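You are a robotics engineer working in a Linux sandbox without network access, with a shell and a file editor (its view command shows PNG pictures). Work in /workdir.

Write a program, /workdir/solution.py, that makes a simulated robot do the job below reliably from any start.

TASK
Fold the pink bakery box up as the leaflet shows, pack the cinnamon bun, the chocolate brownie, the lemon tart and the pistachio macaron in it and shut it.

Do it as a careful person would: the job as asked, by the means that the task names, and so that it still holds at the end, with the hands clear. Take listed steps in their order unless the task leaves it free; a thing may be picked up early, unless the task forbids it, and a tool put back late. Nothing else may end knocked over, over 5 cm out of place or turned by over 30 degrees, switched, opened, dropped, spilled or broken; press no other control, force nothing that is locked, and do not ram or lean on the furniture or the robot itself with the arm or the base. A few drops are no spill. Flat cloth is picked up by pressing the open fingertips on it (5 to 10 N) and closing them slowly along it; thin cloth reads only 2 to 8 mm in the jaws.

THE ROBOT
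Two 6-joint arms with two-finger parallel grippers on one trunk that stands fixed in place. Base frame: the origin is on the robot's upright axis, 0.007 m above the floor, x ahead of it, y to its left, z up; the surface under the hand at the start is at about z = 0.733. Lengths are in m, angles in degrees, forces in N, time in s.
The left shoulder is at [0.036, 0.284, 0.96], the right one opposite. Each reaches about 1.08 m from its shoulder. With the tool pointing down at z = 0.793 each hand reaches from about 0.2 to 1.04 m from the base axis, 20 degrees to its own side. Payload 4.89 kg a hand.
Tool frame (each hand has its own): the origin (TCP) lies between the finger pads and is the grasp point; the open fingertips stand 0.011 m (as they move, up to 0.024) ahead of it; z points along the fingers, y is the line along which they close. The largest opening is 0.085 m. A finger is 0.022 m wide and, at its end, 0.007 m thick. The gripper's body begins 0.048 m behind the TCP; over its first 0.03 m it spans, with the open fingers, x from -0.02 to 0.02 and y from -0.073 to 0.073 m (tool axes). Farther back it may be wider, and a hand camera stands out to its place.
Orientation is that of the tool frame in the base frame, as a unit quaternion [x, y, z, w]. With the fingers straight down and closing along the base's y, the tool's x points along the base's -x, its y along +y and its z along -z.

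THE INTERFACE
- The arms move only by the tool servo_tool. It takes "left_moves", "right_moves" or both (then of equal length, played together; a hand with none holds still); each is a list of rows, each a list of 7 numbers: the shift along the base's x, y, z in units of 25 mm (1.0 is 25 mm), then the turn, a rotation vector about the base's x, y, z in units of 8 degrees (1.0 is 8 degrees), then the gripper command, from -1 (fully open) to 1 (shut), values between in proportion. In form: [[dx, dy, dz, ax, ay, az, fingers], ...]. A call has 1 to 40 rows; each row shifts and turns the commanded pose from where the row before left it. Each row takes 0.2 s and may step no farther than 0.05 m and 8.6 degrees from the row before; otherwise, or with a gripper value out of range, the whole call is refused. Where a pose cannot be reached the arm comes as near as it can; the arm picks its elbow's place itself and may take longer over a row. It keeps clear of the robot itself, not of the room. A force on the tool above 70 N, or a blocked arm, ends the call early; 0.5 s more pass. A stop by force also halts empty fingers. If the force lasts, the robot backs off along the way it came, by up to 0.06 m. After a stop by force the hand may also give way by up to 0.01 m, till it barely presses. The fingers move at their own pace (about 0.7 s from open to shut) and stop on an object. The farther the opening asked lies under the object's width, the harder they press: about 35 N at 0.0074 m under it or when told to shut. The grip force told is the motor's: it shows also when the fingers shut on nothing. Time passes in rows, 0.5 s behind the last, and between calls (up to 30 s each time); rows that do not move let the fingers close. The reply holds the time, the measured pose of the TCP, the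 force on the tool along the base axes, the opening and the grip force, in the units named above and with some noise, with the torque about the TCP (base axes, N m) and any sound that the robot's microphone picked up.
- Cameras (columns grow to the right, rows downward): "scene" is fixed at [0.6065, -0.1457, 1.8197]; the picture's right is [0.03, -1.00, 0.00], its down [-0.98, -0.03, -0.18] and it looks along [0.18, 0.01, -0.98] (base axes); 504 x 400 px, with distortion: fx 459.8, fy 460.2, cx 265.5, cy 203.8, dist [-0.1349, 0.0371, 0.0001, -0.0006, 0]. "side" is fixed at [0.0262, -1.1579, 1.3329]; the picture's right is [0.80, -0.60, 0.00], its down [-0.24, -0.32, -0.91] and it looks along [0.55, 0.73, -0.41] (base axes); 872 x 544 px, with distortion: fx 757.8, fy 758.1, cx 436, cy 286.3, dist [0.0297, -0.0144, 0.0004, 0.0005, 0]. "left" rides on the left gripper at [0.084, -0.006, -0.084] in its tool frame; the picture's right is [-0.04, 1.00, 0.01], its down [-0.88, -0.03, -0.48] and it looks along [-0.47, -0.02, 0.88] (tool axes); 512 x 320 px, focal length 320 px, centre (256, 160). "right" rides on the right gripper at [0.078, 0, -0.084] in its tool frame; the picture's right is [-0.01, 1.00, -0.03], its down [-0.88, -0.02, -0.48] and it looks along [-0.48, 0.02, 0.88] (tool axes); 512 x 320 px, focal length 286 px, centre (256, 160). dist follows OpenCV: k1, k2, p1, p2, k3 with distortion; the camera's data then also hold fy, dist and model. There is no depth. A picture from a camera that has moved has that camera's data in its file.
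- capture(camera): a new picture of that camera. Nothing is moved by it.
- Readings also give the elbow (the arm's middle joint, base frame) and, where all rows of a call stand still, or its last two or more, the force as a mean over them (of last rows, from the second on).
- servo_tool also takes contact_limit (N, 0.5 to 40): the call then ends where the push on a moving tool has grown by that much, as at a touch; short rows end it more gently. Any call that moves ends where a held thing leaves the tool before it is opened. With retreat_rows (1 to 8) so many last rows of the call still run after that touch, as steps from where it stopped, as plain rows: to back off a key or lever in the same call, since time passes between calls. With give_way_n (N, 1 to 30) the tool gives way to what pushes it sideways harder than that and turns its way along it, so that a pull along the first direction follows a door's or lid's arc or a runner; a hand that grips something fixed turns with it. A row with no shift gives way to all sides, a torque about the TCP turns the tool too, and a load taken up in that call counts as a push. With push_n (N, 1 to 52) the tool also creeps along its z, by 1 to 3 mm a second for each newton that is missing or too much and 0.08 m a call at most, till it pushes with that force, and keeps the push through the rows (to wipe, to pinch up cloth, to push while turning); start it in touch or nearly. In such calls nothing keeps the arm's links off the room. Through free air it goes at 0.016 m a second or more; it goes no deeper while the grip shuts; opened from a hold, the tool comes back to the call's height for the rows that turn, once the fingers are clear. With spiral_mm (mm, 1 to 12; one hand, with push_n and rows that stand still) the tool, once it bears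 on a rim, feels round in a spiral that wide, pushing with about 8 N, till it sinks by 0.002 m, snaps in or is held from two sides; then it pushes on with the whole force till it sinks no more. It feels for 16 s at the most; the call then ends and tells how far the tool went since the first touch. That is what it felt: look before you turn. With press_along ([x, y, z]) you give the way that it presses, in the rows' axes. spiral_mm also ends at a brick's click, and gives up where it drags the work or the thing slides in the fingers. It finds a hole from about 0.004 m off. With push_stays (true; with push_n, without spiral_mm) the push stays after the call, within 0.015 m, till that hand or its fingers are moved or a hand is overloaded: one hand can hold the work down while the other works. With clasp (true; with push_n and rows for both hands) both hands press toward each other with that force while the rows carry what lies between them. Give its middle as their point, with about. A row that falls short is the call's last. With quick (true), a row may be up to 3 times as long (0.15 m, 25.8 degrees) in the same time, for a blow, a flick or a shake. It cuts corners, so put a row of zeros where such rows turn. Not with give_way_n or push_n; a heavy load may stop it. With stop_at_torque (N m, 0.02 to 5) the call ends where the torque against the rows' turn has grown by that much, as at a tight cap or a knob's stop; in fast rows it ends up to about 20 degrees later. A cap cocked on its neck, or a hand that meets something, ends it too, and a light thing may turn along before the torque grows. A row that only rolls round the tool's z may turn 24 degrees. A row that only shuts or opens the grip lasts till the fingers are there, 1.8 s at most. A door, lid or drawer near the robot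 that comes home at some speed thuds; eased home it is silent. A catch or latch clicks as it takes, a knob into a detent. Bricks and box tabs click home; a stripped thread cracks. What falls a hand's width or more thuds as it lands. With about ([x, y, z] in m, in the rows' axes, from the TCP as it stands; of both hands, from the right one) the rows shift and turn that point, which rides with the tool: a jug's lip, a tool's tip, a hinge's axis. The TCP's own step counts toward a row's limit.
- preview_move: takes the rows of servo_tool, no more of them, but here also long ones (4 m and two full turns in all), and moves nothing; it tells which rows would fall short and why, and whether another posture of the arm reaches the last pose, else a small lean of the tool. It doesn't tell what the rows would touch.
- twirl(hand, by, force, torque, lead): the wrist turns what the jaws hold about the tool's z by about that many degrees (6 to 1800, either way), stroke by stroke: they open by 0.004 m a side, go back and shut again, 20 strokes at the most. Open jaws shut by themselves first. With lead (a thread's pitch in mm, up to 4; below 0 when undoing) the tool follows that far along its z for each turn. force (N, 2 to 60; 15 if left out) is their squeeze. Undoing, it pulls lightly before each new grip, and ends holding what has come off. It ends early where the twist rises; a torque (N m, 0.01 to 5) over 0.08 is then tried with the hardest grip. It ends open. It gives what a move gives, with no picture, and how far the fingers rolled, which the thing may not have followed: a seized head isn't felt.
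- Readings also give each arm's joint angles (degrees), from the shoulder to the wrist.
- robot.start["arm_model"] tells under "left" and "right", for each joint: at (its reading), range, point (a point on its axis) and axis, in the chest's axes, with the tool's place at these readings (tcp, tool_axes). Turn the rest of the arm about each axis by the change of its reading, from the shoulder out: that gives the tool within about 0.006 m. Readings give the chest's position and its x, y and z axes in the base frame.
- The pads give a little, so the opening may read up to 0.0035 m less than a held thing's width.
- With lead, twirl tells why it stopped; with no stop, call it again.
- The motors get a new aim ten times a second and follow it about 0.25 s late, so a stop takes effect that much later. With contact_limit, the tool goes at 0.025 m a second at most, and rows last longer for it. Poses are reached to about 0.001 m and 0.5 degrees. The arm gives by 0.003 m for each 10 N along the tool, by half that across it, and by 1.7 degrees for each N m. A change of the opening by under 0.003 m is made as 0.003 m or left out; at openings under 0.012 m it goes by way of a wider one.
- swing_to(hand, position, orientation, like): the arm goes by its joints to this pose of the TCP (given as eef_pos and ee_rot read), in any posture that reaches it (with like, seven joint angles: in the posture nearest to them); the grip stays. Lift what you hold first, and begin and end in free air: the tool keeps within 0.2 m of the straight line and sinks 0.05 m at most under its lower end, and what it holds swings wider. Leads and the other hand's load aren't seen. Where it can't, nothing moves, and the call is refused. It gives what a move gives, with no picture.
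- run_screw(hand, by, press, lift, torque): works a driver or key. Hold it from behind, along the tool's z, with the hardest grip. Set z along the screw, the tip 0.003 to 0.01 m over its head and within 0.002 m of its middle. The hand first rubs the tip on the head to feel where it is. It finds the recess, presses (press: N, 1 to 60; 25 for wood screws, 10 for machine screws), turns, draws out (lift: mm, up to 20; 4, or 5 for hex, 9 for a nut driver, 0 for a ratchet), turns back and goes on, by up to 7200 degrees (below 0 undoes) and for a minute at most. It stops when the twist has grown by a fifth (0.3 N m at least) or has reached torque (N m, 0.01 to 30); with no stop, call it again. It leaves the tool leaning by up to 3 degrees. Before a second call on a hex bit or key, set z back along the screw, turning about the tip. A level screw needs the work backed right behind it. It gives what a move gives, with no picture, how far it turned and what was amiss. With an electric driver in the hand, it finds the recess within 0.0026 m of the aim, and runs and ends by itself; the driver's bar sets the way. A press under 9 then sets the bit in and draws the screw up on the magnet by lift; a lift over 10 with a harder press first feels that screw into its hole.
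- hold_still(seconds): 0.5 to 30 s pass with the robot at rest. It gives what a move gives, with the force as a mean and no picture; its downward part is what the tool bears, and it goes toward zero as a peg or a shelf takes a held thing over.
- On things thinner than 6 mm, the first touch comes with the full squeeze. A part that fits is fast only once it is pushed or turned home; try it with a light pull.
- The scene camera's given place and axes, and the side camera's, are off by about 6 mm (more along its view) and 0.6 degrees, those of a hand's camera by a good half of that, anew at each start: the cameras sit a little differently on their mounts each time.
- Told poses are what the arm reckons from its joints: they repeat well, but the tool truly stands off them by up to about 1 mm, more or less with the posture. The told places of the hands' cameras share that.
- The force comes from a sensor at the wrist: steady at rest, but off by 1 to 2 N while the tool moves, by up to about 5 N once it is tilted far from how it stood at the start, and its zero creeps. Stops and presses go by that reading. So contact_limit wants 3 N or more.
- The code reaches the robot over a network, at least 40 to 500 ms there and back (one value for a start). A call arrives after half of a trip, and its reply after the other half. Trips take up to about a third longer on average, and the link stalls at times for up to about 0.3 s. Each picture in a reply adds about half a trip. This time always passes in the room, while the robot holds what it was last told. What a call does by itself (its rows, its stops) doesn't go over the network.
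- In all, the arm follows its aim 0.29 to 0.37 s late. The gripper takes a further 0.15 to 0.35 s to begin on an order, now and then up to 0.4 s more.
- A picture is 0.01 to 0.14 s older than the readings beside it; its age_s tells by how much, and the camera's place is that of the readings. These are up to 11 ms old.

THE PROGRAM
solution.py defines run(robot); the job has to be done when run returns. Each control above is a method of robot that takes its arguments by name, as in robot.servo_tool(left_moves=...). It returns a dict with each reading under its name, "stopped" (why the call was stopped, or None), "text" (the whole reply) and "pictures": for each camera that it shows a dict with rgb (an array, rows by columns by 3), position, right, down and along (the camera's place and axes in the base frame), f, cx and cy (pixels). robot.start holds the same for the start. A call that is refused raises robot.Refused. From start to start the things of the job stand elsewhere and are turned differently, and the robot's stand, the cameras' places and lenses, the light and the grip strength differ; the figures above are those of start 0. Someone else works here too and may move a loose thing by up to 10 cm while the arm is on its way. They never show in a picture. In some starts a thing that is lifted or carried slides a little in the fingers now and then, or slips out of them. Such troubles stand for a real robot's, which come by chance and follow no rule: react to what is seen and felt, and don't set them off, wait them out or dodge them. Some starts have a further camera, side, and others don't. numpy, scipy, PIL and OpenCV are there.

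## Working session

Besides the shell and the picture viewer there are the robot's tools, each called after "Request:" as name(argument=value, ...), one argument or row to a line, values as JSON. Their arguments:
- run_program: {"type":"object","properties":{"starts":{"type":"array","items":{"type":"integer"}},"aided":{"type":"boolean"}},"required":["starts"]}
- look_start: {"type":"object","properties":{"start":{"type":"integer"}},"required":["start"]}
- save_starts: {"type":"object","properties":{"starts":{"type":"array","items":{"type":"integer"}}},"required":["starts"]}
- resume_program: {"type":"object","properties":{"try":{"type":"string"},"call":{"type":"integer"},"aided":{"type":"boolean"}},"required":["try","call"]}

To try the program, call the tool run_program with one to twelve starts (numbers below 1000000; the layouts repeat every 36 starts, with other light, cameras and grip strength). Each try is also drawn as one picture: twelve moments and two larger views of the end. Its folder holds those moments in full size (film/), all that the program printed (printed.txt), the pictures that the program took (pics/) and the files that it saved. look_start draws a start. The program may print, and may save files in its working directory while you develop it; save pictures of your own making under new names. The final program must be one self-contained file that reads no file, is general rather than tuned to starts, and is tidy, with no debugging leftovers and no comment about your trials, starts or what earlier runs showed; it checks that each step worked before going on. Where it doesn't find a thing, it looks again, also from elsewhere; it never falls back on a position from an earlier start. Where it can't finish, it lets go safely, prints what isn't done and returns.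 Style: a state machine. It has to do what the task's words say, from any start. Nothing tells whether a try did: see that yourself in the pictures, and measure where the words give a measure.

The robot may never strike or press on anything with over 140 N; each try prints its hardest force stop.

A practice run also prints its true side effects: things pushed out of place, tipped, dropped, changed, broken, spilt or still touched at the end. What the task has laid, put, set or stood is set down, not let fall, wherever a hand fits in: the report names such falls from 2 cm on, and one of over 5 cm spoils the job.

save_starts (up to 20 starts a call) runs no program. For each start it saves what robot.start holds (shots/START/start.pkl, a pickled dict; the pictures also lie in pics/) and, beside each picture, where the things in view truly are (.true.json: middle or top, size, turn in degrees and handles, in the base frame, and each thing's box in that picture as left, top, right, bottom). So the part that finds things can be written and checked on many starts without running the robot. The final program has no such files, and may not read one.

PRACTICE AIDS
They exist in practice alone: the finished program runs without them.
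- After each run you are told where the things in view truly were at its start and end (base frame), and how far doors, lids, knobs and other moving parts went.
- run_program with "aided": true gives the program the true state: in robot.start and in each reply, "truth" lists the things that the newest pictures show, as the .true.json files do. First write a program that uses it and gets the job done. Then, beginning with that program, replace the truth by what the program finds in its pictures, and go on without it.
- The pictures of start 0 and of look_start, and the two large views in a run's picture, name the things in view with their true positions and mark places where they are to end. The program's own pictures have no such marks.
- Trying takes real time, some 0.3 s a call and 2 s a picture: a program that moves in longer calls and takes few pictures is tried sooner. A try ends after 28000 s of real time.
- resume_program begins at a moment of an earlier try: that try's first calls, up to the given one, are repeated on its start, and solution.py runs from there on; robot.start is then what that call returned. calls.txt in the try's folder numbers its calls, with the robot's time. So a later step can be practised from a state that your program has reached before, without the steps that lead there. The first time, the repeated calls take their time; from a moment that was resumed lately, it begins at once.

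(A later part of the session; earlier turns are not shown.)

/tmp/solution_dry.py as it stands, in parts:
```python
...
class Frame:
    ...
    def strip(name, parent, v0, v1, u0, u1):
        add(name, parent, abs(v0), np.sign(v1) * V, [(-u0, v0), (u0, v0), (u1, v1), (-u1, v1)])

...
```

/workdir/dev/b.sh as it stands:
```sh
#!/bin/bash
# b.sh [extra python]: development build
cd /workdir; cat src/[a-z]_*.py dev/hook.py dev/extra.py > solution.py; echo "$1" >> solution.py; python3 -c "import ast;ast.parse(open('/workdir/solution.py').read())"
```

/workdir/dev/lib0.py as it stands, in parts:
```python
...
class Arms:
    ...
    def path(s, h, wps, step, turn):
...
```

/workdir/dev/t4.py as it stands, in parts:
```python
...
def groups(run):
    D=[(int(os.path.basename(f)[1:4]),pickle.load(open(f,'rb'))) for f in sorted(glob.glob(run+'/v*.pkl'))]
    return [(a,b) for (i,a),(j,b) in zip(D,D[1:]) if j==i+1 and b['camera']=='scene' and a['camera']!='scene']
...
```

```bash
cd /workdir && cat > dev/cs.py <<'EOF'
#!/usr/bin/env python3
"""compact summary"""
import sys, glob, re, os
runs = sorted(glob.glob('/workdir/runs/*'))
N = sys.argv[1] if len(sys.argv) > 1 else os.path.basename(runs[-1]).split('_')[0]
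KEY = {'raise_near_side':'RS','raise_far_side':'LS','turn_far_back_ear':'LBE','turn_near_back_ear':'RBE','turn_far_front_ear':'LFE','turn_near_front_ear':'RFE','raise_front':'FW','square_far_back_ear':'LBE','square_near_back_ear':'RBE','bend_near_wing':'RW','bend_far_wing':'LW','bend_flap':'FLAP','crease_near_wing':'RW','crease_far_wing':'LW','shut_lid':'LID'}
for D in sorted(glob.glob(f'/workdir/runs/{N}_*'), key=lambda d: int(d.split('start')[1])):
    if not os.path.exists(D + '/sum.txt'):
        print('---', os.path.basename(D), open(D + '/printed.txt').read().replace('\n', ' | ')); continue
    ang = {}; out = []; worst = (0, '')
    for l in open(D + '/sum.txt'):
        l = re.sub(' +', ' ', l.strip()); m = re.match(r'(\w+)#(\d+)', l)
        if not m: out.append(f'<{l[:110]}>'); continue
        st = m[1]; ang.update({k: int(v) for k, v in re.findall(r'\b([A-Z]{2,4})(-?\d+)\b', l)})
        e = re.search(r'\[(-?\d+),(-?\d+),(-?\d+) (-?\d+)', l)
        if e and 'blank' not in st:
            d = max(abs(int(x)) for x in e.groups())
            if d > worst[0]: worst = (d, st)
        if 'FAILED' in l or st == 'shut_lid': out.append(f'<{l}>')
        elif st in KEY:
            t = ang.get(KEY[st], 0); q = re.search(r'~(-?\d+)', l)
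            out.append(f'{t}' + (f'~{q[1]}' if q and abs(int(q[1]) - t) > 6 else ''))
        elif st == 'choose_pastry':
            q = re.match(r'\S+ (\w+) (\S+) (m\S+) (\S+)', l)
            if q: out.append(f'|{q[1][:3]} {q[2]} {q[3]} {q[4][1:]}')
        elif st == 'pick_pastry_up': out.append(l.split()[1])
        elif st == 'pack_pastry': out += re.findall(r'[a-z]+\([^)]*\)t\d+', l)
        elif st in ('raise_back', 'raise_lid', 'lay_lid_flat'): out.append('b' + re.search(r'~(-?\d+)', l)[1])
    print('---', os.path.basename(D), ' '.join(out), f'err{worst[0]}@{worst[1]}')
EOF
chmod +x dev/cs.py; dev/cs.py 043 | cut -c1-900; dev/b.sh "MAXFAILS=4"
```

```text
--- 043_start2 80 81 86 88 86 86 <raise_front#117 FAILED the finger did not meet the card's edge [1,-5,0 0 0] IW9 WT12> 24 97 95 b40 39 54 <bend_flap#285 ~121 FAILED the fold stands at 121 degrees instead of 50 [-2,2,0 0 0] FLAP49> 49 b-0 91 91 b38 |bun l0 m15 .70(0,-1) g47/2.6 |tar l-12 m14 .77(1,-1) <pick_pastry_up#387 FAILED the fingers met something beside the lemon tart g74/0.1 tart(8,335,22)> |tar l-12 m14 .81(1,-1) g42/2.9 |bro r30 m13 .80(1,1) g36/3.2 |mac l-12 m7 .63(3,2) g45/3.2 <pack_pastry#467 49% 0.42(1,0) FAILED the pistachio macaron is not seen in the tray [-6,0,0 0 0] macaron(-40,33,16)> err6@find_pastries
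--- 043_start5 80 80 86 87 84 86 25 95 97 b38 43 48~59 <bend_flap#223 ~91 FAILED the fold stands at 91 degrees instead of 50 [1,0,0 -1 0] FLAP49> 38 b1 90~99 88 b39 |bun r12 m15 .59(0,0) g36/12.9 <pack_pastry#321 FAILED the cinnamon bun has slipped out of the jaws bun(-20,249,35)t1> <find_pastries#325 FAILED the cinnamon bun is nowhere to be seen [0,-2,0 0 0] bun(-387,457,-716)t90> <find_pastries#339 FAILED the cinnamon bun is nowhere to be seen [1,-4,0 0 0]> err4@find_pastries
--- 043_start9 79 81 86 87 86 86~95 26 94 98 b37 41 58 49 b0 91 94 b36 |bun r12 m15 .58(-2,-1) g43/2.8 |mac r12 m12 .67(-3,0) g50/5.4 <pack_pastry#317 FAILED the pistachio macaron has slipped out of the jaws macaron(-41,252,25)> |mac r30 m12 .68(-1,-2) g49/3.1 |tar r22 m8 .63(-1,-2) g43/3.0 <pack_pastry#357 FAILED the lemon tart has slipped out of the jaws tart(0,179,17)t22> |tar r0 m14 .69(3,-1) g42/4.2 |bro l30 m-6 .80(1,2) g43/2.7 <shut_lid#428 ~92 [1,2,0 0 0] RBE90 BW88 LID92 FLAP87> err4@lock_front
--- 043_start24 78 80 87 87 84 85 27 97 96 b39 45 58 50 b0 90 94 b37 |tar r-12 m15 .90(2,-1) g42/3.6 |bun r0 m15 .65(-1,1) g42/3.0 |mac r30 m13 .58(0,-1) g46/6.4 |bro r12 m9 .85(0,-1) g32/4.7 <shut_lid#394 ~78 FAILED the fold stands at 78 degrees instead of 92 [0,1,0 -1 0] RBE89 BW90 LID79 FLAP89> <shut_lid#424 56% ~86 [1,1,0 1 0] BW52 LID54 WT81 LBE92 FLAP26 bun(-31,-33,17) brownie(-29,42,16) tart(33,-32,13) macaron(34,38,16)> err7@pack_pastry
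--- 043_start28 78 81 87 88 84 85 28 95 97 b36 44 58 49 b1 <crease_near_wing#250 52% ~77 FAILED the fold stands at 77 degrees instead of 97 [2,-1,0 0 0] RW90> 97 94 b38 |bun l-12 m15 .77(-2,0) g39/11.7 <pack_pastry#321 FAILED the cinnamon bun has slipped out of the jaws> |mac l-12 m15 .66(-3,1) g49/4.1 |bun l0 m14 .71(0,-1) g41/13.3 <pack_pastry#358 FAILED the cinnamon bun has slipped out of the jaws bun(-114,328,32)> |tar l12 m14 .80(0,-1) g45/2.8 |bro l30 m13 .84(0,0) g41/2.6 |bun l22 m13 .67(-1,0) g42/2.6 <shut_lid#445 59% ~92 [0,-6,0 0 0] RBE89 BW90 LID56 FLAP29 bun(-34,32,16) brownie(33,33,15) tart(-34,-40,13) macaron(35,-41,16)> err6@shut_lid
--- 043_start34 79 80 86 88 87 84 23 <roll_front#151 FAILED the rolled wall is not between the jaws [1,-8,0 -1 0] RBE94 RFE90 RS92 IW100 LBE91 LS92 FW65 WT20 LFE90> 96 97 b38 42 57 49 b0 91 94 b40 <choose_pastry#316 tart r12 m15 0.46(-3,0) FAILED the lemon tart is not where it was seen> <choose_pastry#329 tart r12 m15 0.46(-4,0) FAILED the lemon tart is not where it was seen> <choose_pastry#342 tart r12 m15 0.46(-3,-1) FAILED the lemon tart is not where it was seen> err8@roll_front
```

Request:
run_program(
  starts=[0,1,2,3,4,5,6,16,22,24,28,34],
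  aided=true,
)

```text
start 0: the program ran to its end; ended at 1138 s after 476 calls; force stops 0; side effects: none; picture: runs/045_start0/film.png
truly, at the start (base frame, m): pink bakery box middle [0.749, -0.244, 0.734], turned 167.0 degrees; cinnamon bun middle [0.841, 0.051, 0.758], turned -176.0 degrees; pink bakery box inside top [0.748, -0.246, 0.736], turned 167.0 degrees; chocolate brownie middle [0.775, 0.102, 0.756], turned -14.0 degrees; lemon tart middle [0.697, 0.066, 0.755], turned -113.0 degrees; pistachio macaron middle [0.918, 0.107, 0.757], turned 52.0 degrees; pink bakery box right side middle [0.638, -0.219, 0.734], turned to 0.0 degrees (shut 90.0, open 0.0); pink bakery box right back ear middle [0.613, -0.334, 0.734], turned to 0.0 degrees (shut 90.0, open 0.0); pink bakery box back wall middle [0.723, -0.359, 0.734], turned to -0.0 degrees (shut 90.0, open 0.0); pink bakery box right front ear middle [0.664, -0.105, 0.734], turned to -0.0 degrees (shut 90.0, open 0.0); pink bakery box right lid wing middle [0.597, -0.451, 0.734], turned to 0.0 degrees (shut 90.0, open 0.0); pink bakery box lid middle [0.698, -0.47, 0.734], turned to 0.0 degrees (shut 90.0, open 0.0); pink bakery box front wall middle [0.775, -0.129, 0.734], turned to -0.0 degrees (shut 90.0, open 0.0); pink bakery box left side middle [0.859, -0.269, 0.734], turned to 0.0 degrees (shut 90.0, open 0.0); pink bakery box left back ear middle [0.833, -0.384, 0.734], turned to 0.0 degrees (shut 90.0, open 0.0); pink bakery box wall top middle [0.781, -0.1, 0.734], turned to -0.0 degrees (shut 90.0, open 0.0)
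truly, at the end (base frame, m): pink bakery box middle [0.763, -0.155, 0.734], turned 177.0 degrees; cinnamon bun middle [0.796, -0.193, 0.75], turned -176.0 degrees; pink bakery box inside top [0.763, -0.157, 0.736], turned 177.0 degrees; chocolate brownie middle [0.728, -0.115, 0.748], turned 42.0 degrees; lemon tart middle [0.728, -0.189, 0.747], turned -113.0 degrees; pistachio macaron middle [0.797, -0.119, 0.749], turned 52.0 degrees
truly, parts that move: pink bakery box right side turns from 90 (shut) to 0 (open) degrees: 0 at the start, 0 to 134.1 on the way, 89.3 at the end; pink bakery box right back ear turns from 90 (shut) to 0 (open) degrees: 0 at the start, 0 to 162.5 on the way, 89.7 at the end; pink bakery box back wall turns from 90 (shut) to 0 (open) degrees: -0 at the start, -0.8 to 89.8 on the way, 87.6 at the end; pink bakery box right front ear turns from 90 (shut) to 0 (open) degrees: -0 at the start, -0 to 158.8 on the way, 89.6 at the end; pink bakery box right lid wing turns from 90 (shut) to 0 (open) degrees: 0 at the start, 0 to 162.3 on the way, 96.2 at the end; pink bakery box lid turns from 90 (shut) to 0 (open) degrees: 0 at the start, -1.5 to 92.1 on the way, 92.1 at the end; pink bakery box front wall turns from 90 (shut) to 0 (open) degrees: -0 at the start, -0 to 90.3 on the way, 89.6 at the end; pink bakery box left side turns from 90 (shut) to 0 (open) degrees: 0 at the start, 0 to 135.3 on the way, 88.7 at the end
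The box is folded, packed and shut.

start 1: the program ran to its end; ended at 1127 s after 468 calls; force stops 0; side effects: none; picture: runs/045_start1/film.png
truly, at the start (base frame, m): pink bakery box middle [0.771, -0.294, 0.74], turned 178.0 degrees; cinnamon bun middle [0.685, 0.028, 0.764], turned 115.0 degrees; pink bakery box inside top [0.771, -0.296, 0.741], turned 178.0 degrees; chocolate brownie middle [0.764, 0.05, 0.762], turned 86.0 degrees; lemon tart middle [0.859, 0.024, 0.761], turned 21.0 degrees; pistachio macaron middle [0.929, 0.051, 0.763], turned -146.0 degrees; pink bakery box right side middle [0.658, -0.291, 0.74], turned to 0.0 degrees (shut 90.0, open 0.0); pink bakery box right back ear middle [0.655, -0.408, 0.74], turned to 0.0 degrees (shut 90.0, open 0.0); pink bakery box right front ear middle [0.662, -0.173, 0.74], turned to -0.0 degrees (shut 90.0, open 0.0); pink bakery box back wall middle [0.768, -0.413, 0.74], turned to -0.0 degrees (shut 90.0, open 0.0); pink bakery box right lid wing middle [0.662, -0.526, 0.74], turned to 0.0 degrees (shut 90.0, open 0.0); pink bakery box front wall middle [0.775, -0.176, 0.74], turned to -0.0 degrees (shut 90.0, open 0.0); pink bakery box wall top middle [0.776, -0.146, 0.74], turned to -0.0 degrees (shut 90.0, open 0.0); pink bakery box lid middle [0.764, -0.525, 0.74], turned to 0.0 degrees (shut 90.0, open 0.0); pink bakery box inner wall middle [0.777, -0.117, 0.74], turned to -0.0 degrees (shut 90.0, open 0.0); walnut serving board middle [0.81, 0.03, 0.744], turned -96.0 degrees
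truly, at the end (base frame, m): pink bakery box middle [0.718, -0.221, 0.74], turned 178.0 degrees; cinnamon bun middle [0.753, -0.256, 0.756], turned 116.0 degrees; pink bakery box inside top [0.718, -0.223, 0.741], turned 178.0 degrees; chocolate brownie middle [0.682, -0.256, 0.754], turned 118.0 degrees; lemon tart middle [0.685, -0.18, 0.752], turned 66.0 degrees; pistachio macaron middle [0.755, -0.183, 0.754], turned -146.0 degrees; pink bakery box right back ear middle [0.658, -0.308, 0.766], turned to 89.5 degrees (shut 90.0, open 0.0)
truly, parts that move: pink bakery box right side turns from 90 (shut) to 0 (open) degrees: 0 at the start, 0 to 135 on the way, 90.4 at the end; pink bakery box right back ear turns from 90 (shut) to 0 (open) degrees: 0 at the start, -1.4 to 168.9 on the way, 89.5 at the end; pink bakery box right front ear turns from 90 (shut) to 0 (open) degrees: -0 at the start, -1.4 to 157.4 on the way, 89.6 at the end; pink bakery box back wall turns from 90 (shut) to 0 (open) degrees: -0 at the start, -1.6 to 89.6 on the way, 87.7 at the end; pink bakery box right lid wing turns from 90 (shut) to 0 (open) degrees: 0 at the start, 0 to 161.6 on the way, 95.8 at the end; pink bakery box front wall turns from 90 (shut) to 0 (open) degrees: -0 at the start, -0 to 90.5 on the way, 89.5 at the end; pink bakery box wall top turns from 90 (shut) to 0 (open) degrees: -0 at the start, -0.2 to 82.7 on the way, 80.6 at the end; pink bakery box lid turns from 90 (shut) to 0 (open) degrees: 0 at the start, -1.6 to 92.6 on the way, 92.6 at the end
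The box is folded, packed and shut.

start 2: the program ran to its end; ended at 1300 s after 504 calls; force stops 0; side effects: none; picture: runs/045_start2/film.png
truly, at the start (base frame, m): pink bakery box middle [0.803, -0.132, 0.732], turned -157.0 degrees; cinnamon bun middle [0.731, 0.122, 0.755], turned 11.0 degrees; pink bakery box inside top [0.804, -0.133, 0.733], turned -157.0 degrees; chocolate brownie middle [0.799, 0.188, 0.754], turned 69.0 degrees; lemon tart middle [0.864, 0.175, 0.753], turned -107.0 degrees; pistachio macaron middle [0.938, 0.202, 0.754], turned -80.0 degrees; pink bakery box right front ear middle [0.653, -0.068, 0.732], turned to -0.0 degrees (shut 90.0, open 0.0); pink bakery box right side middle [0.699, -0.176, 0.732], turned to 0.0 degrees (shut 90.0, open 0.0); pink bakery box right back ear middle [0.745, -0.284, 0.732], turned to 0.0 degrees (shut 90.0, open 0.0); walnut serving board middle [0.832, 0.181, 0.736], turned -78.0 degrees; pink bakery box inner wall middle [0.734, 0.032, 0.732], turned to -0.0 degrees (shut 90.0, open 0.0); pink bakery box front wall middle [0.757, -0.023, 0.732], turned to -0.0 degrees (shut 90.0, open 0.0); pink bakery box wall top middle [0.745, 0.005, 0.732], turned to -0.0 degrees (shut 90.0, open 0.0); pink bakery box back wall middle [0.85, -0.24, 0.732], turned to -0.0 degrees (shut 90.0, open 0.0); pink bakery box right lid wing middle [0.801, -0.388, 0.732], turned to 0.0 degrees (shut 90.0, open 0.0)
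truly, at the end (base frame, m): pink bakery box middle [0.787, -0.121, 0.732], turned 170.0 degrees; cinnamon bun middle [0.819, -0.165, 0.747], turned 13.0 degrees; pink bakery box inside top [0.787, -0.123, 0.733], turned 170.0 degrees; chocolate brownie middle [0.76, -0.076, 0.746], turned 125.0 degrees; lemon tart middle [0.75, -0.149, 0.744], turned -112.0 degrees; pistachio macaron middle [0.829, -0.09, 0.746], turned -77.0 degrees
truly, parts that move: pink bakery box right front ear turns from 90 (shut) to 0 (open) degrees: -0 at the start, -0.1 to 155.1 on the way, 89.6 at the end; pink bakery box right side turns from 90 (shut) to 0 (open) degrees: 0 at the start, 0 to 133.3 on the way, 89.3 at the end; pink bakery box right back ear turns from 90 (shut) to 0 (open) degrees: 0 at the start, 0 to 161.3 on the way, 89.7 at the end; pink bakery box inner wall turns from 90 (shut) to 0 (open) degrees: -0 at the start, -0 to 121.3 on the way, 102 at the end; pink bakery box front wall turns from 90 (shut) to 0 (open) degrees: -0 at the start, -0 to 90.5 on the way, 89.6 at the end; pink bakery box wall top turns from 90 (shut) to 0 (open) degrees: -0 at the start, -0.3 to 80.8 on the way, 77 at the end; pink bakery box back wall turns from 90 (shut) to 0 (open) degrees: -0 at the start, -0.8 to 90.1 on the way, 87.7 at the end; pink bakery box right lid wing turns from 90 (shut) to 0 (open) degrees: 0 at the start, 0 to 163.7 on the way, 96.9 at the end
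Could not pack the pastry: the lemon tart has slipped out of the jaws.
The box is folded, packed and shut.

start 3: the program ran to its end; ended at 1072 s after 448 calls; force stops 0; side effects: none; picture: runs/045_start3/film.png
truly, at the start (base frame, m): pink bakery box middle [0.796, -0.278, 0.742], turned -177.0 degrees; cinnamon bun middle [0.754, -0.02, 0.767], turned 79.0 degrees; pink bakery box inside top [0.796, -0.279, 0.744], turned -177.0 degrees; chocolate brownie middle [0.804, 0.058, 0.765], turned 113.0 degrees; lemon tart middle [0.877, 0.039, 0.763], turned 6.0 degrees; pistachio macaron middle [0.926, 0.092, 0.765], turned 150.0 degrees; dish cloth middle [0.827, 0.489, 0.902], its own corners [[0.749, 0.557, 0.902], [0.75, 0.553, 0.904], [0.901, 0.555, 0.903], [0.9, 0.556, 0.902]], 52% lying open; pink bakery box right side middle [0.683, -0.285, 0.742], turned to 0.0 degrees (shut 90.0, open 0.0); pink bakery box right front ear middle [0.676, -0.167, 0.742], turned to -0.0 degrees (shut 90.0, open 0.0); pink bakery box right back ear middle [0.69, -0.402, 0.742], turned to 0.0 degrees (shut 90.0, open 0.0); walnut serving board middle [0.846, 0.058, 0.747], turned -69.0 degrees; pink bakery box front wall middle [0.789, -0.16, 0.742], turned to -0.0 degrees (shut 90.0, open 0.0); pink bakery box right lid wing middle [0.707, -0.518, 0.742], turned to 0.0 degrees (shut 90.0, open 0.0); pink bakery box back wall middle [0.803, -0.396, 0.742], turned to -0.0 degrees (shut 90.0, open 0.0); pink bakery box wall top middle [0.787, -0.13, 0.742], turned to -0.0 degrees (shut 90.0, open 0.0); pink bakery box inner wall middle [0.785, -0.101, 0.742], turned to -0.0 degrees (shut 90.0, open 0.0)
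truly, at the end (base frame, m): pink bakery box middle [0.725, -0.257, 0.742], turned 176.0 degrees; cinnamon bun middle [0.757, -0.292, 0.759], turned 79.0 degrees; pink bakery box inside top [0.725, -0.258, 0.744], turned 176.0 degrees; chocolate brownie middle [0.687, -0.291, 0.756], turned 116.0 degrees; lemon tart middle [0.693, -0.215, 0.755], turned 52.0 degrees; pistachio macaron middle [0.763, -0.22, 0.756], turned 135.0 degrees; pink bakery box right back ear middle [0.661, -0.341, 0.769], turned to 89.7 degrees (shut 90.0, open 0.0); pink bakery box right lid wing middle [0.645, -0.255, 0.775], turned to 95.3 degrees (shut 90.0, open 0.0); pink bakery box right side middle [0.638, -0.251, 0.769], turned to 89.3 degrees (shut 90.0, open 0.0); pink bakery box back wall middle [0.718, -0.349, 0.769], turned to 87.6 degrees (shut 90.0, open 0.0)
truly, parts that move: pink bakery box right side turns from 90 (shut) to 0 (open) degrees: 0 at the start, 0 to 135.5 on the way, 89.3 at the end; pink bakery box right front ear turns from 90 (shut) to 0 (open) degrees: -0 at the start, -2.3 to 155.4 on the way, 89.6 at the end; pink bakery box right back ear turns from 90 (shut) to 0 (open) degrees: 0 at the start, -2.3 to 160.8 on the way, 89.7 at the end; pink bakery box front wall turns from 90 (shut) to 0 (open) degrees: -0 at the start, -0 to 90.5 on the way, 89.6 at the end; pink bakery box right lid wing turns from 90 (shut) to 0 (open) degrees: 0 at the start, 0 to 161.1 on the way, 95.3 at the end; pink bakery box back wall turns from 90 (shut) to 0 (open) degrees: -0 at the start, -0.5 to 89.5 on the way, 87.6 at the end; pink bakery box wall top turns from 90 (shut) to 0 (open) degrees: -0 at the start, -0.2 to 80.8 on the way, 79 at the end; pink bakery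 box inner wall turns from 90 (shut) to 0 (open) degrees: -0 at the start, -0 to 111.1 on the way, 100.1 at the end
The box is folded, packed and shut.

start 4: the program ran to its end; ended at 1240 s after 460 calls; force stops 0; side effects: none; picture: runs/045_start4/film.png
truly, at the start (base frame, m): pink bakery box middle [0.781, -0.158, 0.732], turned -178.0 degrees; cinnamon bun middle [0.725, 0.152, 0.756], turned -68.0 degrees; pink bakery box inside top [0.781, -0.159, 0.733], turned -178.0 degrees; chocolate brownie middle [0.81, 0.18, 0.755], turned -54.0 degrees; lemon tart middle [0.89, 0.173, 0.754], turned 79.0 degrees; pistachio macaron middle [0.963, 0.204, 0.755], turned 103.0 degrees; pink bakery box right side middle [0.668, -0.161, 0.732], turned to 0.0 degrees (shut 90.0, open 0.0); pink bakery box right front ear middle [0.665, -0.044, 0.732], turned to -0.0 degrees (shut 90.0, open 0.0); pink bakery box right back ear middle [0.672, -0.279, 0.732], turned to 0.0 degrees (shut 90.0, open 0.0); pink bakery box front wall middle [0.778, -0.039, 0.732], turned to -0.0 degrees (shut 90.0, open 0.0); pink bakery box wall top middle [0.777, -0.009, 0.732], turned to -0.0 degrees (shut 90.0, open 0.0); pink bakery box back wall middle [0.785, -0.276, 0.732], turned to -0.0 degrees (shut 90.0, open 0.0); pink bakery box inner wall middle [0.776, 0.02, 0.732], turned to -0.0 degrees (shut 90.0, open 0.0); pink bakery box right lid wing middle [0.686, -0.395, 0.732], turned to 0.0 degrees (shut 90.0, open 0.0)
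truly, at the end (base frame, m): pink bakery box middle [0.749, -0.165, 0.732], turned 179.0 degrees; cinnamon bun middle [0.781, -0.199, 0.747], turned -67.0 degrees; pink bakery box inside top [0.749, -0.166, 0.733], turned 179.0 degrees; chocolate brownie middle [0.719, -0.127, 0.746], turned -61.0 degrees; lemon tart middle [0.719, -0.194, 0.745], turned 80.0 degrees; pistachio macaron middle [0.784, -0.124, 0.746], turned 103.0 degrees
truly, parts that move: pink bakery box right side turns from 90 (shut) to 0 (open) degrees: 0 at the start, 0 to 135.9 on the way, 89.3 at the end; pink bakery box right front ear turns from 90 (shut) to 0 (open) degrees: -0 at the start, -2.8 to 156.5 on the way, 89.6 at the end; pink bakery box right back ear turns from 90 (shut) to 0 (open) degrees: 0 at the start, -2.8 to 161.7 on the way, 89.7 at the end; pink bakery box front wall turns from 90 (shut) to 0 (open) degrees: -0 at the start, -0 to 90.4 on the way, 89.6 at the end; pink bakery box wall top turns from 90 (shut) to 0 (open) degrees: -0 at the start, -0.2 to 80.8 on the way, 78.7 at the end; pink bakery box back wall turns from 90 (shut) to 0 (open) degrees: -0 at the start, -0.3 to 90.1 on the way, 87.6 at the end; pink bakery box inner wall turns from 90 (shut) to 0 (open) degrees: -0 at the start, -0 to 115.4 on the way, 100.4 at the end; pink bakery box right lid wing turns from 90 (shut) to 0 (open) degrees: 0 at the start, 0 to 160.4 on the way, 95 at the end
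The box is folded, packed and shut.

start 5: the program ran to its end; ended at 1190 s after 492 calls; force stops 1, the hardest at 70 N; side effects: bake bun broken; bake bun was dropped, not set down; cinnamon bun was let fall 6 cm into its place; picture: runs/045_start5/film.png
truly, at the start (base frame, m): pink bakery box middle [0.773, -0.283, 0.749], turned 170.0 degrees; cinnamon bun middle [0.734, 0.072, 0.774], turned 88.0 degrees; pink bakery box inside top [0.772, -0.285, 0.751], turned 170.0 degrees; chocolate brownie middle [0.815, 0.092, 0.772], turned -44.0 degrees; lemon tart middle [0.883, 0.049, 0.77], turned 157.0 degrees; pistachio macaron middle [0.951, 0.074, 0.773], turned -67.0 degrees; pink bakery box right side middle [0.661, -0.263, 0.749], turned to 0.0 degrees (shut 90.0, open 0.0); pink bakery box right front ear middle [0.683, -0.147, 0.749], turned to -0.0 degrees (shut 90.0, open 0.0); pink bakery box right back ear middle [0.64, -0.379, 0.749], turned to 0.0 degrees (shut 90.0, open 0.0); pink bakery box front wall middle [0.794, -0.167, 0.749], turned to -0.0 degrees (shut 90.0, open 0.0); pink bakery box back wall middle [0.752, -0.4, 0.749], turned to -0.0 degrees (shut 90.0, open 0.0); pink bakery box wall top middle [0.799, -0.138, 0.749], turned to -0.0 degrees (shut 90.0, open 0.0); pink bakery box right lid wing middle [0.63, -0.496, 0.749], turned to 0.0 degrees (shut 90.0, open 0.0); pink bakery box inner wall middle [0.804, -0.109, 0.749], turned to -0.0 degrees (shut 90.0, open 0.0); pink bakery box lid middle [0.731, -0.511, 0.749], turned to 0.0 degrees (shut 90.0, open 0.0); pink bakery box left side middle [0.884, -0.304, 0.749], turned to 0.0 degrees (shut 90.0, open 0.0)
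truly, at the end (base frame, m): pink bakery box middle [0.734, -0.19, 0.749], turned 176.0 degrees; cinnamon bun middle [0.763, -0.233, 0.764], turned 92.0 degrees; pink bakery box inside top [0.734, -0.191, 0.751], turned 176.0 degrees; chocolate brownie middle [0.697, -0.224, 0.762], turned -154.0 degrees; lemon tart middle [0.7, -0.148, 0.761], turned -158.0 degrees; pistachio macaron middle [0.768, -0.155, 0.763], turned -66.0 degrees; pink bakery box right back ear middle [0.671, -0.274, 0.776], turned to 89.7 degrees (shut 90.0, open 0.0)
truly, parts that move: pink bakery box right side turns from 90 (shut) to 0 (open) degrees: 0 at the start, 0 to 134.3 on the way, 89.3 at the end; pink bakery box right front ear turns from 90 (shut) to 0 (open) degrees: -0 at the start, -0.2 to 156.6 on the way, 89.6 at the end; pink bakery box right back ear turns from 90 (shut) to 0 (open) degrees: 0 at the start, -0.2 to 163.4 on the way, 89.7 at the end; pink bakery box front wall turns from 90 (shut) to 0 (open) degrees: -0 at the start, -0 to 90.2 on the way, 89.5 at the end; pink bakery box back wall turns from 90 (shut) to 0 (open) degrees: -0 at the start, -1 to 89 on the way, 87.6 at the end; pink bakery box wall top turns from 90 (shut) to 0 (open) degrees: -0 at the start, -0.1 to 82.3 on the way, 80.4 at the end; pink bakery box right lid wing turns from 90 (shut) to 0 (open) degrees: 0 at the start, 0 to 157.2 on the way, 93 at the end; pink bakery box inner wall turns from 90 (shut) to 0 (open) degrees: -0 at the start, -0 to 114.3 on the way, 98.8 at the end
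Could not turn the near front ear: the right arm was stopped: stopped in row 3 (right hand): the force on the tool passed its limit at 70 N (the readings are from after the stop); the commanded pose is now the measured one.
Could not pack the pastry: the cinnamon bun has slipped out of the jaws.
The box is folded, packed and shut.

start 6: the program ran to its end; ended at 1274 s after 456 calls; force stops 0; side effects: none; picture: runs/045_start6/film.png
truly, at the start (base frame, m): pink bakery box middle [0.753, -0.085, 0.75], turned -179.0 degrees; cinnamon bun middle [0.639, 0.193, 0.775], turned 178.0 degrees; pink bakery box inside top [0.753, -0.087, 0.752], turned -179.0 degrees; chocolate brownie middle [0.874, 0.217, 0.773], turned 161.0 degrees; lemon tart middle [0.802, 0.215, 0.772], turned 42.0 degrees; pistachio macaron middle [0.743, 0.247, 0.773], turned -29.0 degrees; pink bakery box right side middle [0.64, -0.088, 0.75], turned to 0.0 degrees (shut 90.0, open 0.0); pink bakery box right back ear middle [0.643, -0.206, 0.75], turned to 0.0 degrees (shut 90.0, open 0.0); dish cloth middle [0.781, 0.678, 0.91], its own corners [[0.7, 0.743, 0.91], [0.701, 0.74, 0.911], [0.852, 0.747, 0.911], [0.851, 0.748, 0.91]], 52% lying open; pink bakery box back wall middle [0.756, -0.204, 0.75], turned to -0.0 degrees (shut 90.0, open 0.0); pink bakery box right front ear middle [0.637, 0.029, 0.75], turned to -0.0 degrees (shut 90.0, open 0.0); pink bakery box right lid wing middle [0.656, -0.323, 0.75], turned to 0.0 degrees (shut 90.0, open 0.0); pink bakery box front wall middle [0.75, 0.033, 0.75], turned to -0.0 degrees (shut 90.0, open 0.0); pink bakery box lid middle [0.759, -0.317, 0.75], turned to 0.0 degrees (shut 90.0, open 0.0); pink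 bakery box wall top middle [0.749, 0.063, 0.75], turned to -0.0 degrees (shut 90.0, open 0.0); pink bakery box left side middle [0.866, -0.082, 0.75], turned to 0.0 degrees (shut 90.0, open 0.0)
truly, at the end (base frame, m): pink bakery box middle [0.725, -0.111, 0.75], turned -177.0 degrees; cinnamon bun middle [0.69, -0.075, 0.765], turned 178.0 degrees; pink bakery box inside top [0.725, -0.113, 0.752], turned -177.0 degrees; chocolate brownie middle [0.758, -0.071, 0.764], turned 153.0 degrees; lemon tart middle [0.76, -0.144, 0.762], turned 42.0 degrees; pistachio macaron middle [0.693, -0.148, 0.764], turned -29.0 degrees
truly, parts that move: pink bakery box right side turns from 90 (shut) to 0 (open) degrees: 0 at the start, 0 to 135.2 on the way, 89.3 at the end; pink bakery box right back ear turns from 90 (shut) to 0 (open) degrees: 0 at the start, -1.8 to 162.1 on the way, 89.7 at the end; pink bakery box back wall turns from 90 (shut) to 0 (open) degrees: -0 at the start, -2 to 90.4 on the way, 87.7 at the end; pink bakery box right front ear turns from 90 (shut) to 0 (open) degrees: -0 at the start, -1.8 to 157.6 on the way, 89.6 at the end; pink bakery box right lid wing turns from 90 (shut) to 0 (open) degrees: 0 at the start, 0 to 163.8 on the way, 97.2 at the end; pink bakery box front wall turns from 90 (shut) to 0 (open) degrees: -0 at the start, -0 to 90.5 on the way, 89.6 at the end; pink bakery box lid turns from 90 (shut) to 0 (open) degrees: 0 at the start, -2.3 to 92.7 on the way, 92.7 at the end; pink bakery box wall top turns from 90 (shut) to 0 (open) degrees: -0 at the start, -0.2 to 82.4 on the way, 78.8 at the end
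The box is folded, packed and shut.

start 16: the program ran to its end; ended at 933 s after 367 calls; force stops 1, the hardest at 70 N; side effects: none; picture: runs/045_start16/film.png
truly, at the start (base frame, m): pink bakery box middle [0.797, -0.192, 0.741], turned 180.0 degrees; cinnamon bun middle [0.954, 0.101, 0.765], turned 141.0 degrees; pink bakery box inside top [0.797, -0.193, 0.742], turned 180.0 degrees; chocolate brownie middle [0.792, 0.121, 0.762], turned -132.0 degrees; lemon tart middle [0.726, 0.08, 0.761], turned -51.0 degrees; pistachio macaron middle [0.899, 0.06, 0.764], turned 92.0 degrees; pink bakery box right back ear middle [0.683, -0.309, 0.741], turned to 0.0 degrees (shut 90.0, open 0.0); pink bakery box right lid wing middle [0.693, -0.426, 0.741], turned to 0.0 degrees (shut 90.0, open 0.0); pink bakery box back wall middle [0.796, -0.31, 0.741], turned to -0.0 degrees (shut 90.0, open 0.0); pink bakery box lid middle [0.796, -0.423, 0.741], turned to 0.0 degrees (shut 90.0, open 0.0); pink bakery box right side middle [0.683, -0.191, 0.741], turned to 0.0 degrees (shut 90.0, open 0.0); pink bakery box lid flap middle [0.796, -0.531, 0.741], turned to 0.0 degrees (shut 90.0, open 0.0); pink bakery box left lid wing middle [0.899, -0.427, 0.741], turned to 0.0 degrees (shut 90.0, open 0.0); pink bakery box left back ear middle [0.909, -0.31, 0.741], turned to 0.0 degrees (shut 90.0, open 0.0); pink bakery box left side middle [0.91, -0.192, 0.741], turned to 0.0 degrees (shut 90.0, open 0.0); walnut serving board middle [0.851, 0.096, 0.745], turned -89.0 degrees
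truly, at the end (base frame, m): pink bakery box middle [0.755, -0.155, 0.741], turned 177.0 degrees; cinnamon bun middle [0.954, 0.101, 0.765], turned 141.0 degrees; pink bakery box inside top [0.754, -0.157, 0.742], turned 177.0 degrees; chocolate brownie middle [0.792, 0.121, 0.762], turned -132.0 degrees; lemon tart middle [0.726, 0.08, 0.761], turned -51.0 degrees; pistachio macaron middle [0.899, 0.06, 0.764], turned 92.0 degrees; walnut serving board middle [0.851, 0.096, 0.745], turned -89.0 degrees; pink bakery box right lid wing middle [0.667, -0.336, 0.85], turned to 99.3 degrees (shut 90.0, open 0.0); pink bakery box lid flap middle [0.742, -0.412, 0.915], turned to 50.3 degrees (shut 90.0, open 0.0); dish cloth middle [0.89, 0.571, 0.901], its own corners [[0.817, 0.645, 0.9], [0.818, 0.641, 0.902], [0.969, 0.632, 0.902], [0.968, 0.634, 0.9]], 52% lying open; pink bakery box wall top middle [0.759, -0.067, 0.794], turned to 83.4 degrees (shut 90.0, open 0.0); pink bakery box front wall middle [0.759, -0.064, 0.768], turned to 89.5 degrees (shut 90.0, open 0.0); pink bakery box inner wall middle [0.759, -0.071, 0.769], turned to 95.8 degrees (shut 90.0, open 0.0); pink bakery box left front ear middle [0.816, -0.07, 0.768], turned to 89.6 degrees (shut 90.0, open 0.0); pink bakery box right front ear middle [0.701, -0.064, 0.768], turned to 89.6 degrees (shut 90.0, open 0.0); pink bakery box lid middle [0.745, -0.351, 0.833], turned to 6.6 degrees (shut 90.0, open 0.0)
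truly, parts that move: pink bakery box right back ear turns from 90 (shut) to 0 (open) degrees: 0 at the start, -1.2 to 161.5 on the way, 95.7 at the end; pink bakery box right lid wing turns from 90 (shut) to 0 (open) degrees: 0 at the start, 0 to 165.9 on the way, 99.3 at the end; pink bakery box back wall turns from 90 (shut) to 0 (open) degrees: -0 at the start, -0.4 to 37.3 on the way, 37.3 at the end; pink bakery box lid turns from 90 (shut) to 0 (open) degrees: 0 at the start, -1.5 to 20.1 on the way, 6.6 at the end; pink bakery box right side turns from 90 (shut) to 0 (open) degrees: 0 at the start, 0 to 134.9 on the way, 89 at the end; pink bakery box lid flap turns from 90 (shut) to 0 (open) degrees: 0 at the start, 0 to 100.2 on the way, 50.3 at the end; pink bakery box left lid wing turns from 90 (shut) to 0 (open) degrees: 0 at the start, 0 to 157.9 on the way, 93.8 at the end; pink bakery box left back ear turns from 90 (shut) to 0 (open) degrees: 0 at the start, -2 to 163.1 on the way, 96.4 at the end
Could not turn the near front ear: the right arm was stopped: stopped in row 3 (right hand): the force on the tool passed its limit at 70 N (the readings are from after the stop); the commanded pose is now the measured one.
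Could not crease the near wing: the fold stands at 85 degrees instead of 100.
Could not find the pastries: the lemon tart is nowhere to be seen.
Could not find the pastries: the lemon tart is nowhere to be seen.

start 22: the program ran to its end; ended at 1042 s after 428 calls; force stops 0; side effects: none; picture: runs/045_start22/film.png
truly, at the start (base frame, m): pink bakery box middle [0.732, -0.444, 0.745], turned 163.0 degrees; cinnamon bun middle [0.798, -0.075, 0.767], turned -37.0 degrees; pink bakery box inside top [0.731, -0.445, 0.746], turned 163.0 degrees; chocolate brownie middle [0.739, -0.076, 0.767], turned -175.0 degrees; lemon tart middle [0.845, -0.18, 0.765], turned -87.0 degrees; pistachio macaron middle [0.928, -0.181, 0.768], turned -60.0 degrees; pink bakery box right back ear middle [0.589, -0.524, 0.745], turned to 0.0 degrees (shut 90.0, open 0.0); pink bakery box right side middle [0.623, -0.411, 0.745], turned to 0.0 degrees (shut 90.0, open 0.0); pink bakery box right lid wing middle [0.565, -0.639, 0.745], turned to 0.0 degrees (shut 90.0, open 0.0); pink bakery box right front ear middle [0.657, -0.299, 0.745], turned to -0.0 degrees (shut 90.0, open 0.0); pink bakery box back wall middle [0.697, -0.557, 0.745], turned to -0.0 degrees (shut 90.0, open 0.0); walnut serving board middle [0.835, -0.132, 0.749], turned -122.0 degrees; pink bakery box lid middle [0.665, -0.665, 0.745], turned to 0.0 degrees (shut 90.0, open 0.0); dish cloth middle [0.959, 0.288, 0.905], its own corners [[0.9, 0.374, 0.904], [0.9, 0.37, 0.906], [1.047, 0.334, 0.905], [1.046, 0.335, 0.904]], 52% lying open; pink bakery box front wall middle [0.766, -0.33, 0.745], turned to -0.0 degrees (shut 90.0, open 0.0); pink bakery box wall top middle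 [0.774, -0.302, 0.745], turned to -0.0 degrees (shut 90.0, open 0.0)
truly, at the end (base frame, m): pink bakery box middle [0.693, -0.345, 0.745], turned 161.0 degrees; cinnamon bun middle [0.798, -0.075, 0.767], turned -37.0 degrees; pink bakery box inside top [0.693, -0.347, 0.746], turned 161.0 degrees; chocolate brownie middle [0.649, -0.368, 0.759], turned -169.0 degrees; lemon tart middle [0.716, -0.389, 0.757], turned -87.0 degrees; pistachio macaron middle [0.928, -0.181, 0.768], turned -60.0 degrees; pink bakery box right lid wing middle [0.555, -0.494, 0.853], turned to 91.4 degrees (shut 90.0, open 0.0); pink bakery box lid flap middle [0.608, -0.591, 0.916], turned to 49.1 degrees (shut 90.0, open 0.0); pink bakery box lid middle [0.628, -0.532, 0.835], turned to 6.5 degrees (shut 90.0, open 0.0); pink bakery box right back ear middle [0.61, -0.407, 0.772], turned to 95.1 degrees (shut 90.0, open 0.0); pink bakery box left lid wing middle [0.708, -0.547, 0.853], turned to 93.5 degrees (shut 90.0, open 0.0); pink bakery box back wall middle [0.656, -0.452, 0.76], turned to 36.6 degrees (shut 90.0, open 0.0); pink bakery box right side middle [0.611, -0.317, 0.771], turned to 88.8 degrees (shut 90.0, open 0.0); pink bakery box left back ear middle [0.72, -0.445, 0.772], turned to 95.7 degrees (shut 90.0, open 0.0)
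truly, parts that move: pink bakery box right back ear turns from 90 (shut) to 0 (open) degrees: 0 at the start, 0 to 160.6 on the way, 95.1 at the end; pink bakery box right side turns from 90 (shut) to 0 (open) degrees: 0 at the start, 0 to 132.5 on the way, 88.8 at the end; pink bakery box right lid wing turns from 90 (shut) to 0 (open) degrees: 0 at the start, 0 to 153.6 on the way, 91.4 at the end; pink bakery box right front ear turns from 90 (shut) to 0 (open) degrees: -0 at the start, -0.1 to 155.3 on the way, 89.6 at the end; pink bakery box back wall turns from 90 (shut) to 0 (open) degrees: -0 at the start, -1.3 to 36.6 on the way, 36.6 at the end; pink bakery box lid turns from 90 (shut) to 0 (open) degrees: 0 at the start, -1.5 to 20.1 on the way, 6.5 at the end; pink bakery box front wall turns from 90 (shut) to 0 (open) degrees: -0 at the start, -0 to 90.3 on the way, 89.5 at the end; pink bakery box wall top turns from 90 (shut) to 0 (open) degrees: -0 at the start, -0.2 to 83.3 on the way, 80.9 at the end
Could not choose a pastry: the cinnamon bun is not where it was seen.
Could not choose a pastry: the cinnamon bun is not where it was seen.
Could not choose a pastry: the cinnamon bun is not where it was seen.
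Could not choose a pastry: the cinnamon bun is not where it was seen.
Not done: choose a pastry, pick the pastry up, pack the pastry, check the contents, lower the lid, shut the lid.

start 24: the program ran to its end; ended at 1198 s after 462 calls; force stops 0; side effects: bake brownie broken; picture: runs/045_start24/film.png
truly, at the start (base frame, m): pink bakery box middle [0.782, -0.394, 0.736], turned 171.0 degrees; cinnamon bun middle [0.796, -0.068, 0.76], turned -71.0 degrees; pink bakery box inside top [0.781, -0.395, 0.737], turned 171.0 degrees; chocolate brownie middle [0.719, -0.12, 0.759], turned 82.0 degrees; lemon tart middle [0.827, -0.127, 0.756], turned 94.0 degrees; pistachio macaron middle [0.929, -0.094, 0.759], turned -114.0 degrees; pink bakery box right back ear middle [0.651, -0.491, 0.736], turned to 0.0 degrees (shut 90.0, open 0.0); pink bakery box right side middle [0.67, -0.375, 0.736], turned to 0.0 degrees (shut 90.0, open 0.0); walnut serving board middle [0.817, -0.103, 0.74], turned -92.0 degrees; pink bakery box right lid wing middle [0.642, -0.609, 0.736], turned to 0.0 degrees (shut 90.0, open 0.0); pink bakery box right front ear middle [0.689, -0.259, 0.736], turned to -0.0 degrees (shut 90.0, open 0.0); pink bakery box back wall middle [0.763, -0.51, 0.736], turned to -0.0 degrees (shut 90.0, open 0.0); pink bakery box lid middle [0.744, -0.622, 0.736], turned to 0.0 degrees (shut 90.0, open 0.0); pink bakery box inner wall middle [0.81, -0.218, 0.736], turned to -0.0 degrees (shut 90.0, open 0.0); pink bakery box front wall middle [0.801, -0.277, 0.736], turned to -0.0 degrees (shut 90.0, open 0.0); pink bakery box wall top middle [0.806, -0.247, 0.736], turned to -0.0 degrees (shut 90.0, open 0.0)
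truly, at the end (base frame, m): pink bakery box middle [0.719, -0.353, 0.736], turned 170.0 degrees; cinnamon bun middle [0.68, -0.381, 0.751], turned -71.0 degrees; pink bakery box inside top [0.719, -0.354, 0.737], turned 170.0 degrees; chocolate brownie middle [0.69, -0.307, 0.75], turned 35.0 degrees; lemon tart middle [0.746, -0.392, 0.747], turned 93.0 degrees; pistachio macaron middle [0.758, -0.321, 0.75], turned -114.0 degrees; pink bakery box right back ear middle [0.648, -0.43, 0.763], turned to 89.6 degrees (shut 90.0, open 0.0); pink bakery box right lid wing middle [0.64, -0.342, 0.769], turned to 95.7 degrees (shut 90.0, open 0.0); pink bakery box right side middle [0.634, -0.338, 0.763], turned to 89.2 degrees (shut 90.0, open 0.0); pink bakery box back wall middle [0.704, -0.444, 0.763], turned to 87.6 degrees (shut 90.0, open 0.0); pink bakery box lid middle [0.718, -0.36, 0.79], turned to 91.8 degrees (shut 90.0, open 0.0)
truly, parts that move: pink bakery box right back ear turns from 90 (shut) to 0 (open) degrees: 0 at the start, 0 to 162.3 on the way, 89.6 at the end; pink bakery box right side turns from 90 (shut) to 0 (open) degrees: 0 at the start, 0 to 132.6 on the way, 89.2 at the end; pink bakery box right lid wing turns from 90 (shut) to 0 (open) degrees: 0 at the start, 0 to 161.5 on the way, 95.7 at the end; pink bakery box right front ear turns from 90 (shut) to 0 (open) degrees: -0 at the start, -0.1 to 155.6 on the way, 89.6 at the end; pink bakery box back wall turns from 90 (shut) to 0 (open) degrees: -0 at the start, -1.3 to 89.7 on the way, 87.6 at the end; pink bakery box lid turns from 90 (shut) to 0 (open) degrees: 0 at the start, -1.6 to 91.8 on the way, 91.8 at the end; pink bakery box inner wall turns from 90 (shut) to 0 (open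) degrees: -0 at the start, -0 to 113.1 on the way, 99.9 at the end; pink bakery box front wall turns from 90 (shut) to 0 (open) degrees: -0 at the start, -0.1 to 90.3 on the way, 89.6 at the end
The box is folded, packed and shut.

start 28: the program ran to its end; ended at 1258 s after 470 calls; force stops 0; side effects: none; picture: runs/045_start28/film.png
truly, at the start (base frame, m): pink bakery box middle [0.792, -0.009, 0.747], turned -171.0 degrees; cinnamon bun middle [0.802, 0.385, 0.77], turned -39.0 degrees; pink bakery box inside top [0.793, -0.011, 0.749], turned -171.0 degrees; chocolate brownie middle [0.682, 0.326, 0.77], turned 64.0 degrees; lemon tart middle [0.752, 0.312, 0.767], turned 94.0 degrees; pistachio macaron middle [0.638, 0.249, 0.77], turned -77.0 degrees; pink bakery box right back ear middle [0.698, -0.142, 0.747], turned to 0.0 degrees (shut 90.0, open 0.0); pink bakery box right side middle [0.68, -0.026, 0.747], turned to 0.0 degrees (shut 90.0, open 0.0); pink bakery box right lid wing middle [0.726, -0.256, 0.747], turned to 0.0 degrees (shut 90.0, open 0.0); pink bakery box back wall middle [0.81, -0.126, 0.747], turned to -0.0 degrees (shut 90.0, open 0.0); pink bakery box right front ear middle [0.663, 0.09, 0.747], turned to -0.0 degrees (shut 90.0, open 0.0); walnut serving board middle [0.715, 0.328, 0.751], turned 118.0 degrees; pink bakery box lid middle [0.827, -0.238, 0.747], turned to 0.0 degrees (shut 90.0, open 0.0); pink bakery box front wall middle [0.775, 0.108, 0.747], turned to -0.0 degrees (shut 90.0, open 0.0); pink bakery box wall top middle [0.77, 0.138, 0.747], turned to -0.0 degrees (shut 90.0, open 0.0); dish cloth middle [0.647, 0.767, 0.907], its own corners [[0.554, 0.815, 0.907], [0.556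, 0.811, 0.908], [0.702, 0.85, 0.908], [0.701, 0.851, 0.907]], 52% lying open
truly, at the end (base frame, m): pink bakery box middle [0.775, -0.006, 0.747], turned 170.0 degrees; cinnamon bun middle [0.803, -0.047, 0.762], turned -39.0 degrees; pink bakery box inside top [0.775, -0.008, 0.749], turned 170.0 degrees; chocolate brownie middle [0.815, 0.025, 0.761], turned 35.0 degrees; lemon tart middle [0.735, -0.036, 0.759], turned 93.0 degrees; pistachio macaron middle [0.748, 0.035, 0.762], turned -77.0 degrees; walnut serving board middle [0.715, 0.328, 0.751], turned 118.0 degrees
truly, parts that move: pink bakery box right back ear turns from 90 (shut) to 0 (open) degrees: 0 at the start, 0 to 167.9 on the way, 90.7 at the end; pink bakery box right side turns from 90 (shut) to 0 (open) degrees: 0 at the start, 0 to 132.3 on the way, 91 at the end; pink bakery box right lid wing turns from 90 (shut) to 0 (open) degrees: 0 at the start, 0 to 161.5 on the way, 95.5 at the end; pink bakery box back wall turns from 90 (shut) to 0 (open) degrees: -0 at the start, -0.4 to 90.4 on the way, 87.7 at the end; pink bakery box right front ear turns from 90 (shut) to 0 (open) degrees: -0 at the start, -0 to 154.7 on the way, 89.6 at the end; pink bakery box lid turns from 90 (shut) to 0 (open) degrees: 0 at the start, -1.5 to 92.8 on the way, 92.8 at the end; pink bakery box front wall turns from 90 (shut) to 0 (open) degrees: -0 at the start, -0 to 90.3 on the way, 89.5 at the end; pink bakery box wall top turns from 90 (shut) to 0 (open) degrees: -0 at the start, -0.2 to 96.6 on the way, 81.6 at the end
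The box is folded, packed and shut.

start 34: the program ran to its end; ended at 1249 s after 497 calls; force stops 0; side effects: none; picture: runs/045_start34/film.png
truly, at the start (base frame, m): pink bakery box middle [0.778, -0.298, 0.736], turned 175.0 degrees; cinnamon bun middle [1.021, -0.008, 0.76], turned 108.0 degrees; pink bakery box inside top [0.778, -0.3, 0.738], turned 175.0 degrees; chocolate brownie middle [0.796, -0.026, 0.76], turned -32.0 degrees; lemon tart middle [0.862, 0.013, 0.758], turned 32.0 degrees; pistachio macaron middle [0.926, -0.056, 0.76], turned 143.0 degrees; pink bakery box right lid wing middle [0.656, -0.523, 0.736], turned to 0.0 degrees (shut 90.0, open 0.0); pink bakery box right back ear middle [0.655, -0.406, 0.736], turned to 0.0 degrees (shut 90.0, open 0.0); pink bakery box lid middle [0.758, -0.528, 0.736], turned to 0.0 degrees (shut 90.0, open 0.0); pink bakery box back wall middle [0.768, -0.416, 0.736], turned to -0.0 degrees (shut 90.0, open 0.0); pink bakery box right front ear middle [0.675, -0.171, 0.736], turned to -0.0 degrees (shut 90.0, open 0.0); pink bakery box lid flap middle [0.749, -0.636, 0.736], turned to 0.0 degrees (shut 90.0, open 0.0); pink bakery box right side middle [0.665, -0.288, 0.736], turned to 0.0 degrees (shut 90.0, open 0.0); pink bakery box inner wall middle [0.793, -0.121, 0.736], turned to -0.0 degrees (shut 90.0, open 0.0); pink bakery box left lid wing middle [0.861, -0.541, 0.736], turned to 0.0 degrees (shut 90.0, open 0.0); pink bakery box left back ear middle [0.881, -0.425, 0.736], turned to 0.0 degrees (shut 90.0, open 0.0)
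truly, at the end (base frame, m): pink bakery box middle [0.742, -0.243, 0.736], turned 172.0 degrees; cinnamon bun middle [0.877, -0.085, 0.756], turned 154.0 degrees; pink bakery box inside top [0.742, -0.245, 0.738], turned 172.0 degrees; chocolate brownie middle [0.704, -0.274, 0.751], turned -68.0 degrees; lemon tart middle [0.715, -0.202, 0.748], turned 62.0 degrees; pistachio macaron middle [0.772, -0.282, 0.75], turned 142.0 degrees; pink bakery box left front ear middle [0.811, -0.163, 0.763], turned to 89.6 degrees (shut 90.0, open 0.0); pink bakery box wall top middle [0.754, -0.155, 0.79], turned to 80.7 degrees (shut 90.0, open 0.0); pink bakery box front wall middle [0.754, -0.152, 0.763], turned to 89.5 degrees (shut 90.0, open 0.0); pink bakery box inner wall middle [0.753, -0.159, 0.764], turned to 98.4 degrees (shut 90.0, open 0.0); walnut serving board middle [0.908, -0.026, 0.741], turned 78.0 degrees; pink bakery box left side middle [0.828, -0.255, 0.763], turned to 90.0 degrees (shut 90.0, open 0.0); pink bakery box right front ear middle [0.697, -0.148, 0.763], turned to 89.6 degrees (shut 90.0, open 0.0); pink bakery box right side middle [0.656, -0.231, 0.763], turned to 90.1 degrees (shut 90.0, open 0.0); pink bakery box left back ear middle [0.787, -0.336, 0.763], turned to 95.4 degrees (shut 90.0, open 0.0); pink bakery box right back ear middle [0.674, -0.319, 0.763], turned to 97.2 degrees (shut 90.0, open 0.0)
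truly, parts that move: pink bakery box right lid wing turns from 90 (shut) to 0 (open) degrees: 0 at the start, 0 to 162.3 on the way, 96.9 at the end; pink bakery box right back ear turns from 90 (shut) to 0 (open) degrees: 0 at the start, -0.7 to 164.4 on the way, 97.2 at the end; pink bakery box lid turns from 90 (shut) to 0 (open) degrees: 0 at the start, -1.5 to 19.7 on the way, 6.7 at the end; pink bakery box back wall turns from 90 (shut) to 0 (open) degrees: -0 at the start, -1.5 to 38.7 on the way, 38.7 at the end; pink bakery box right front ear turns from 90 (shut) to 0 (open) degrees: -0 at the start, -0.7 to 155.7 on the way, 89.6 at the end; pink bakery box lid flap turns from 90 (shut) to 0 (open) degrees: 0 at the start, 0 to 98.3 on the way, 48.8 at the end; pink bakery box right side turns from 90 (shut) to 0 (open) degrees: 0 at the start, 0 to 134.6 on the way, 90.1 at the end; pink bakery box inner wall turns from 90 (shut) to 0 (open) degrees: -0 at the start, -0 to 113.2 on the way, 98.4 at the end
Could not pack the pastry: the cinnamon bun has slipped out of the jaws.
Could not choose a pastry: the cinnamon bun is not where it was seen.
Could not choose a pastry: the cinnamon bun is not where it was seen.
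Could not choose a pastry: the cinnamon bun is not where it was seen.
```

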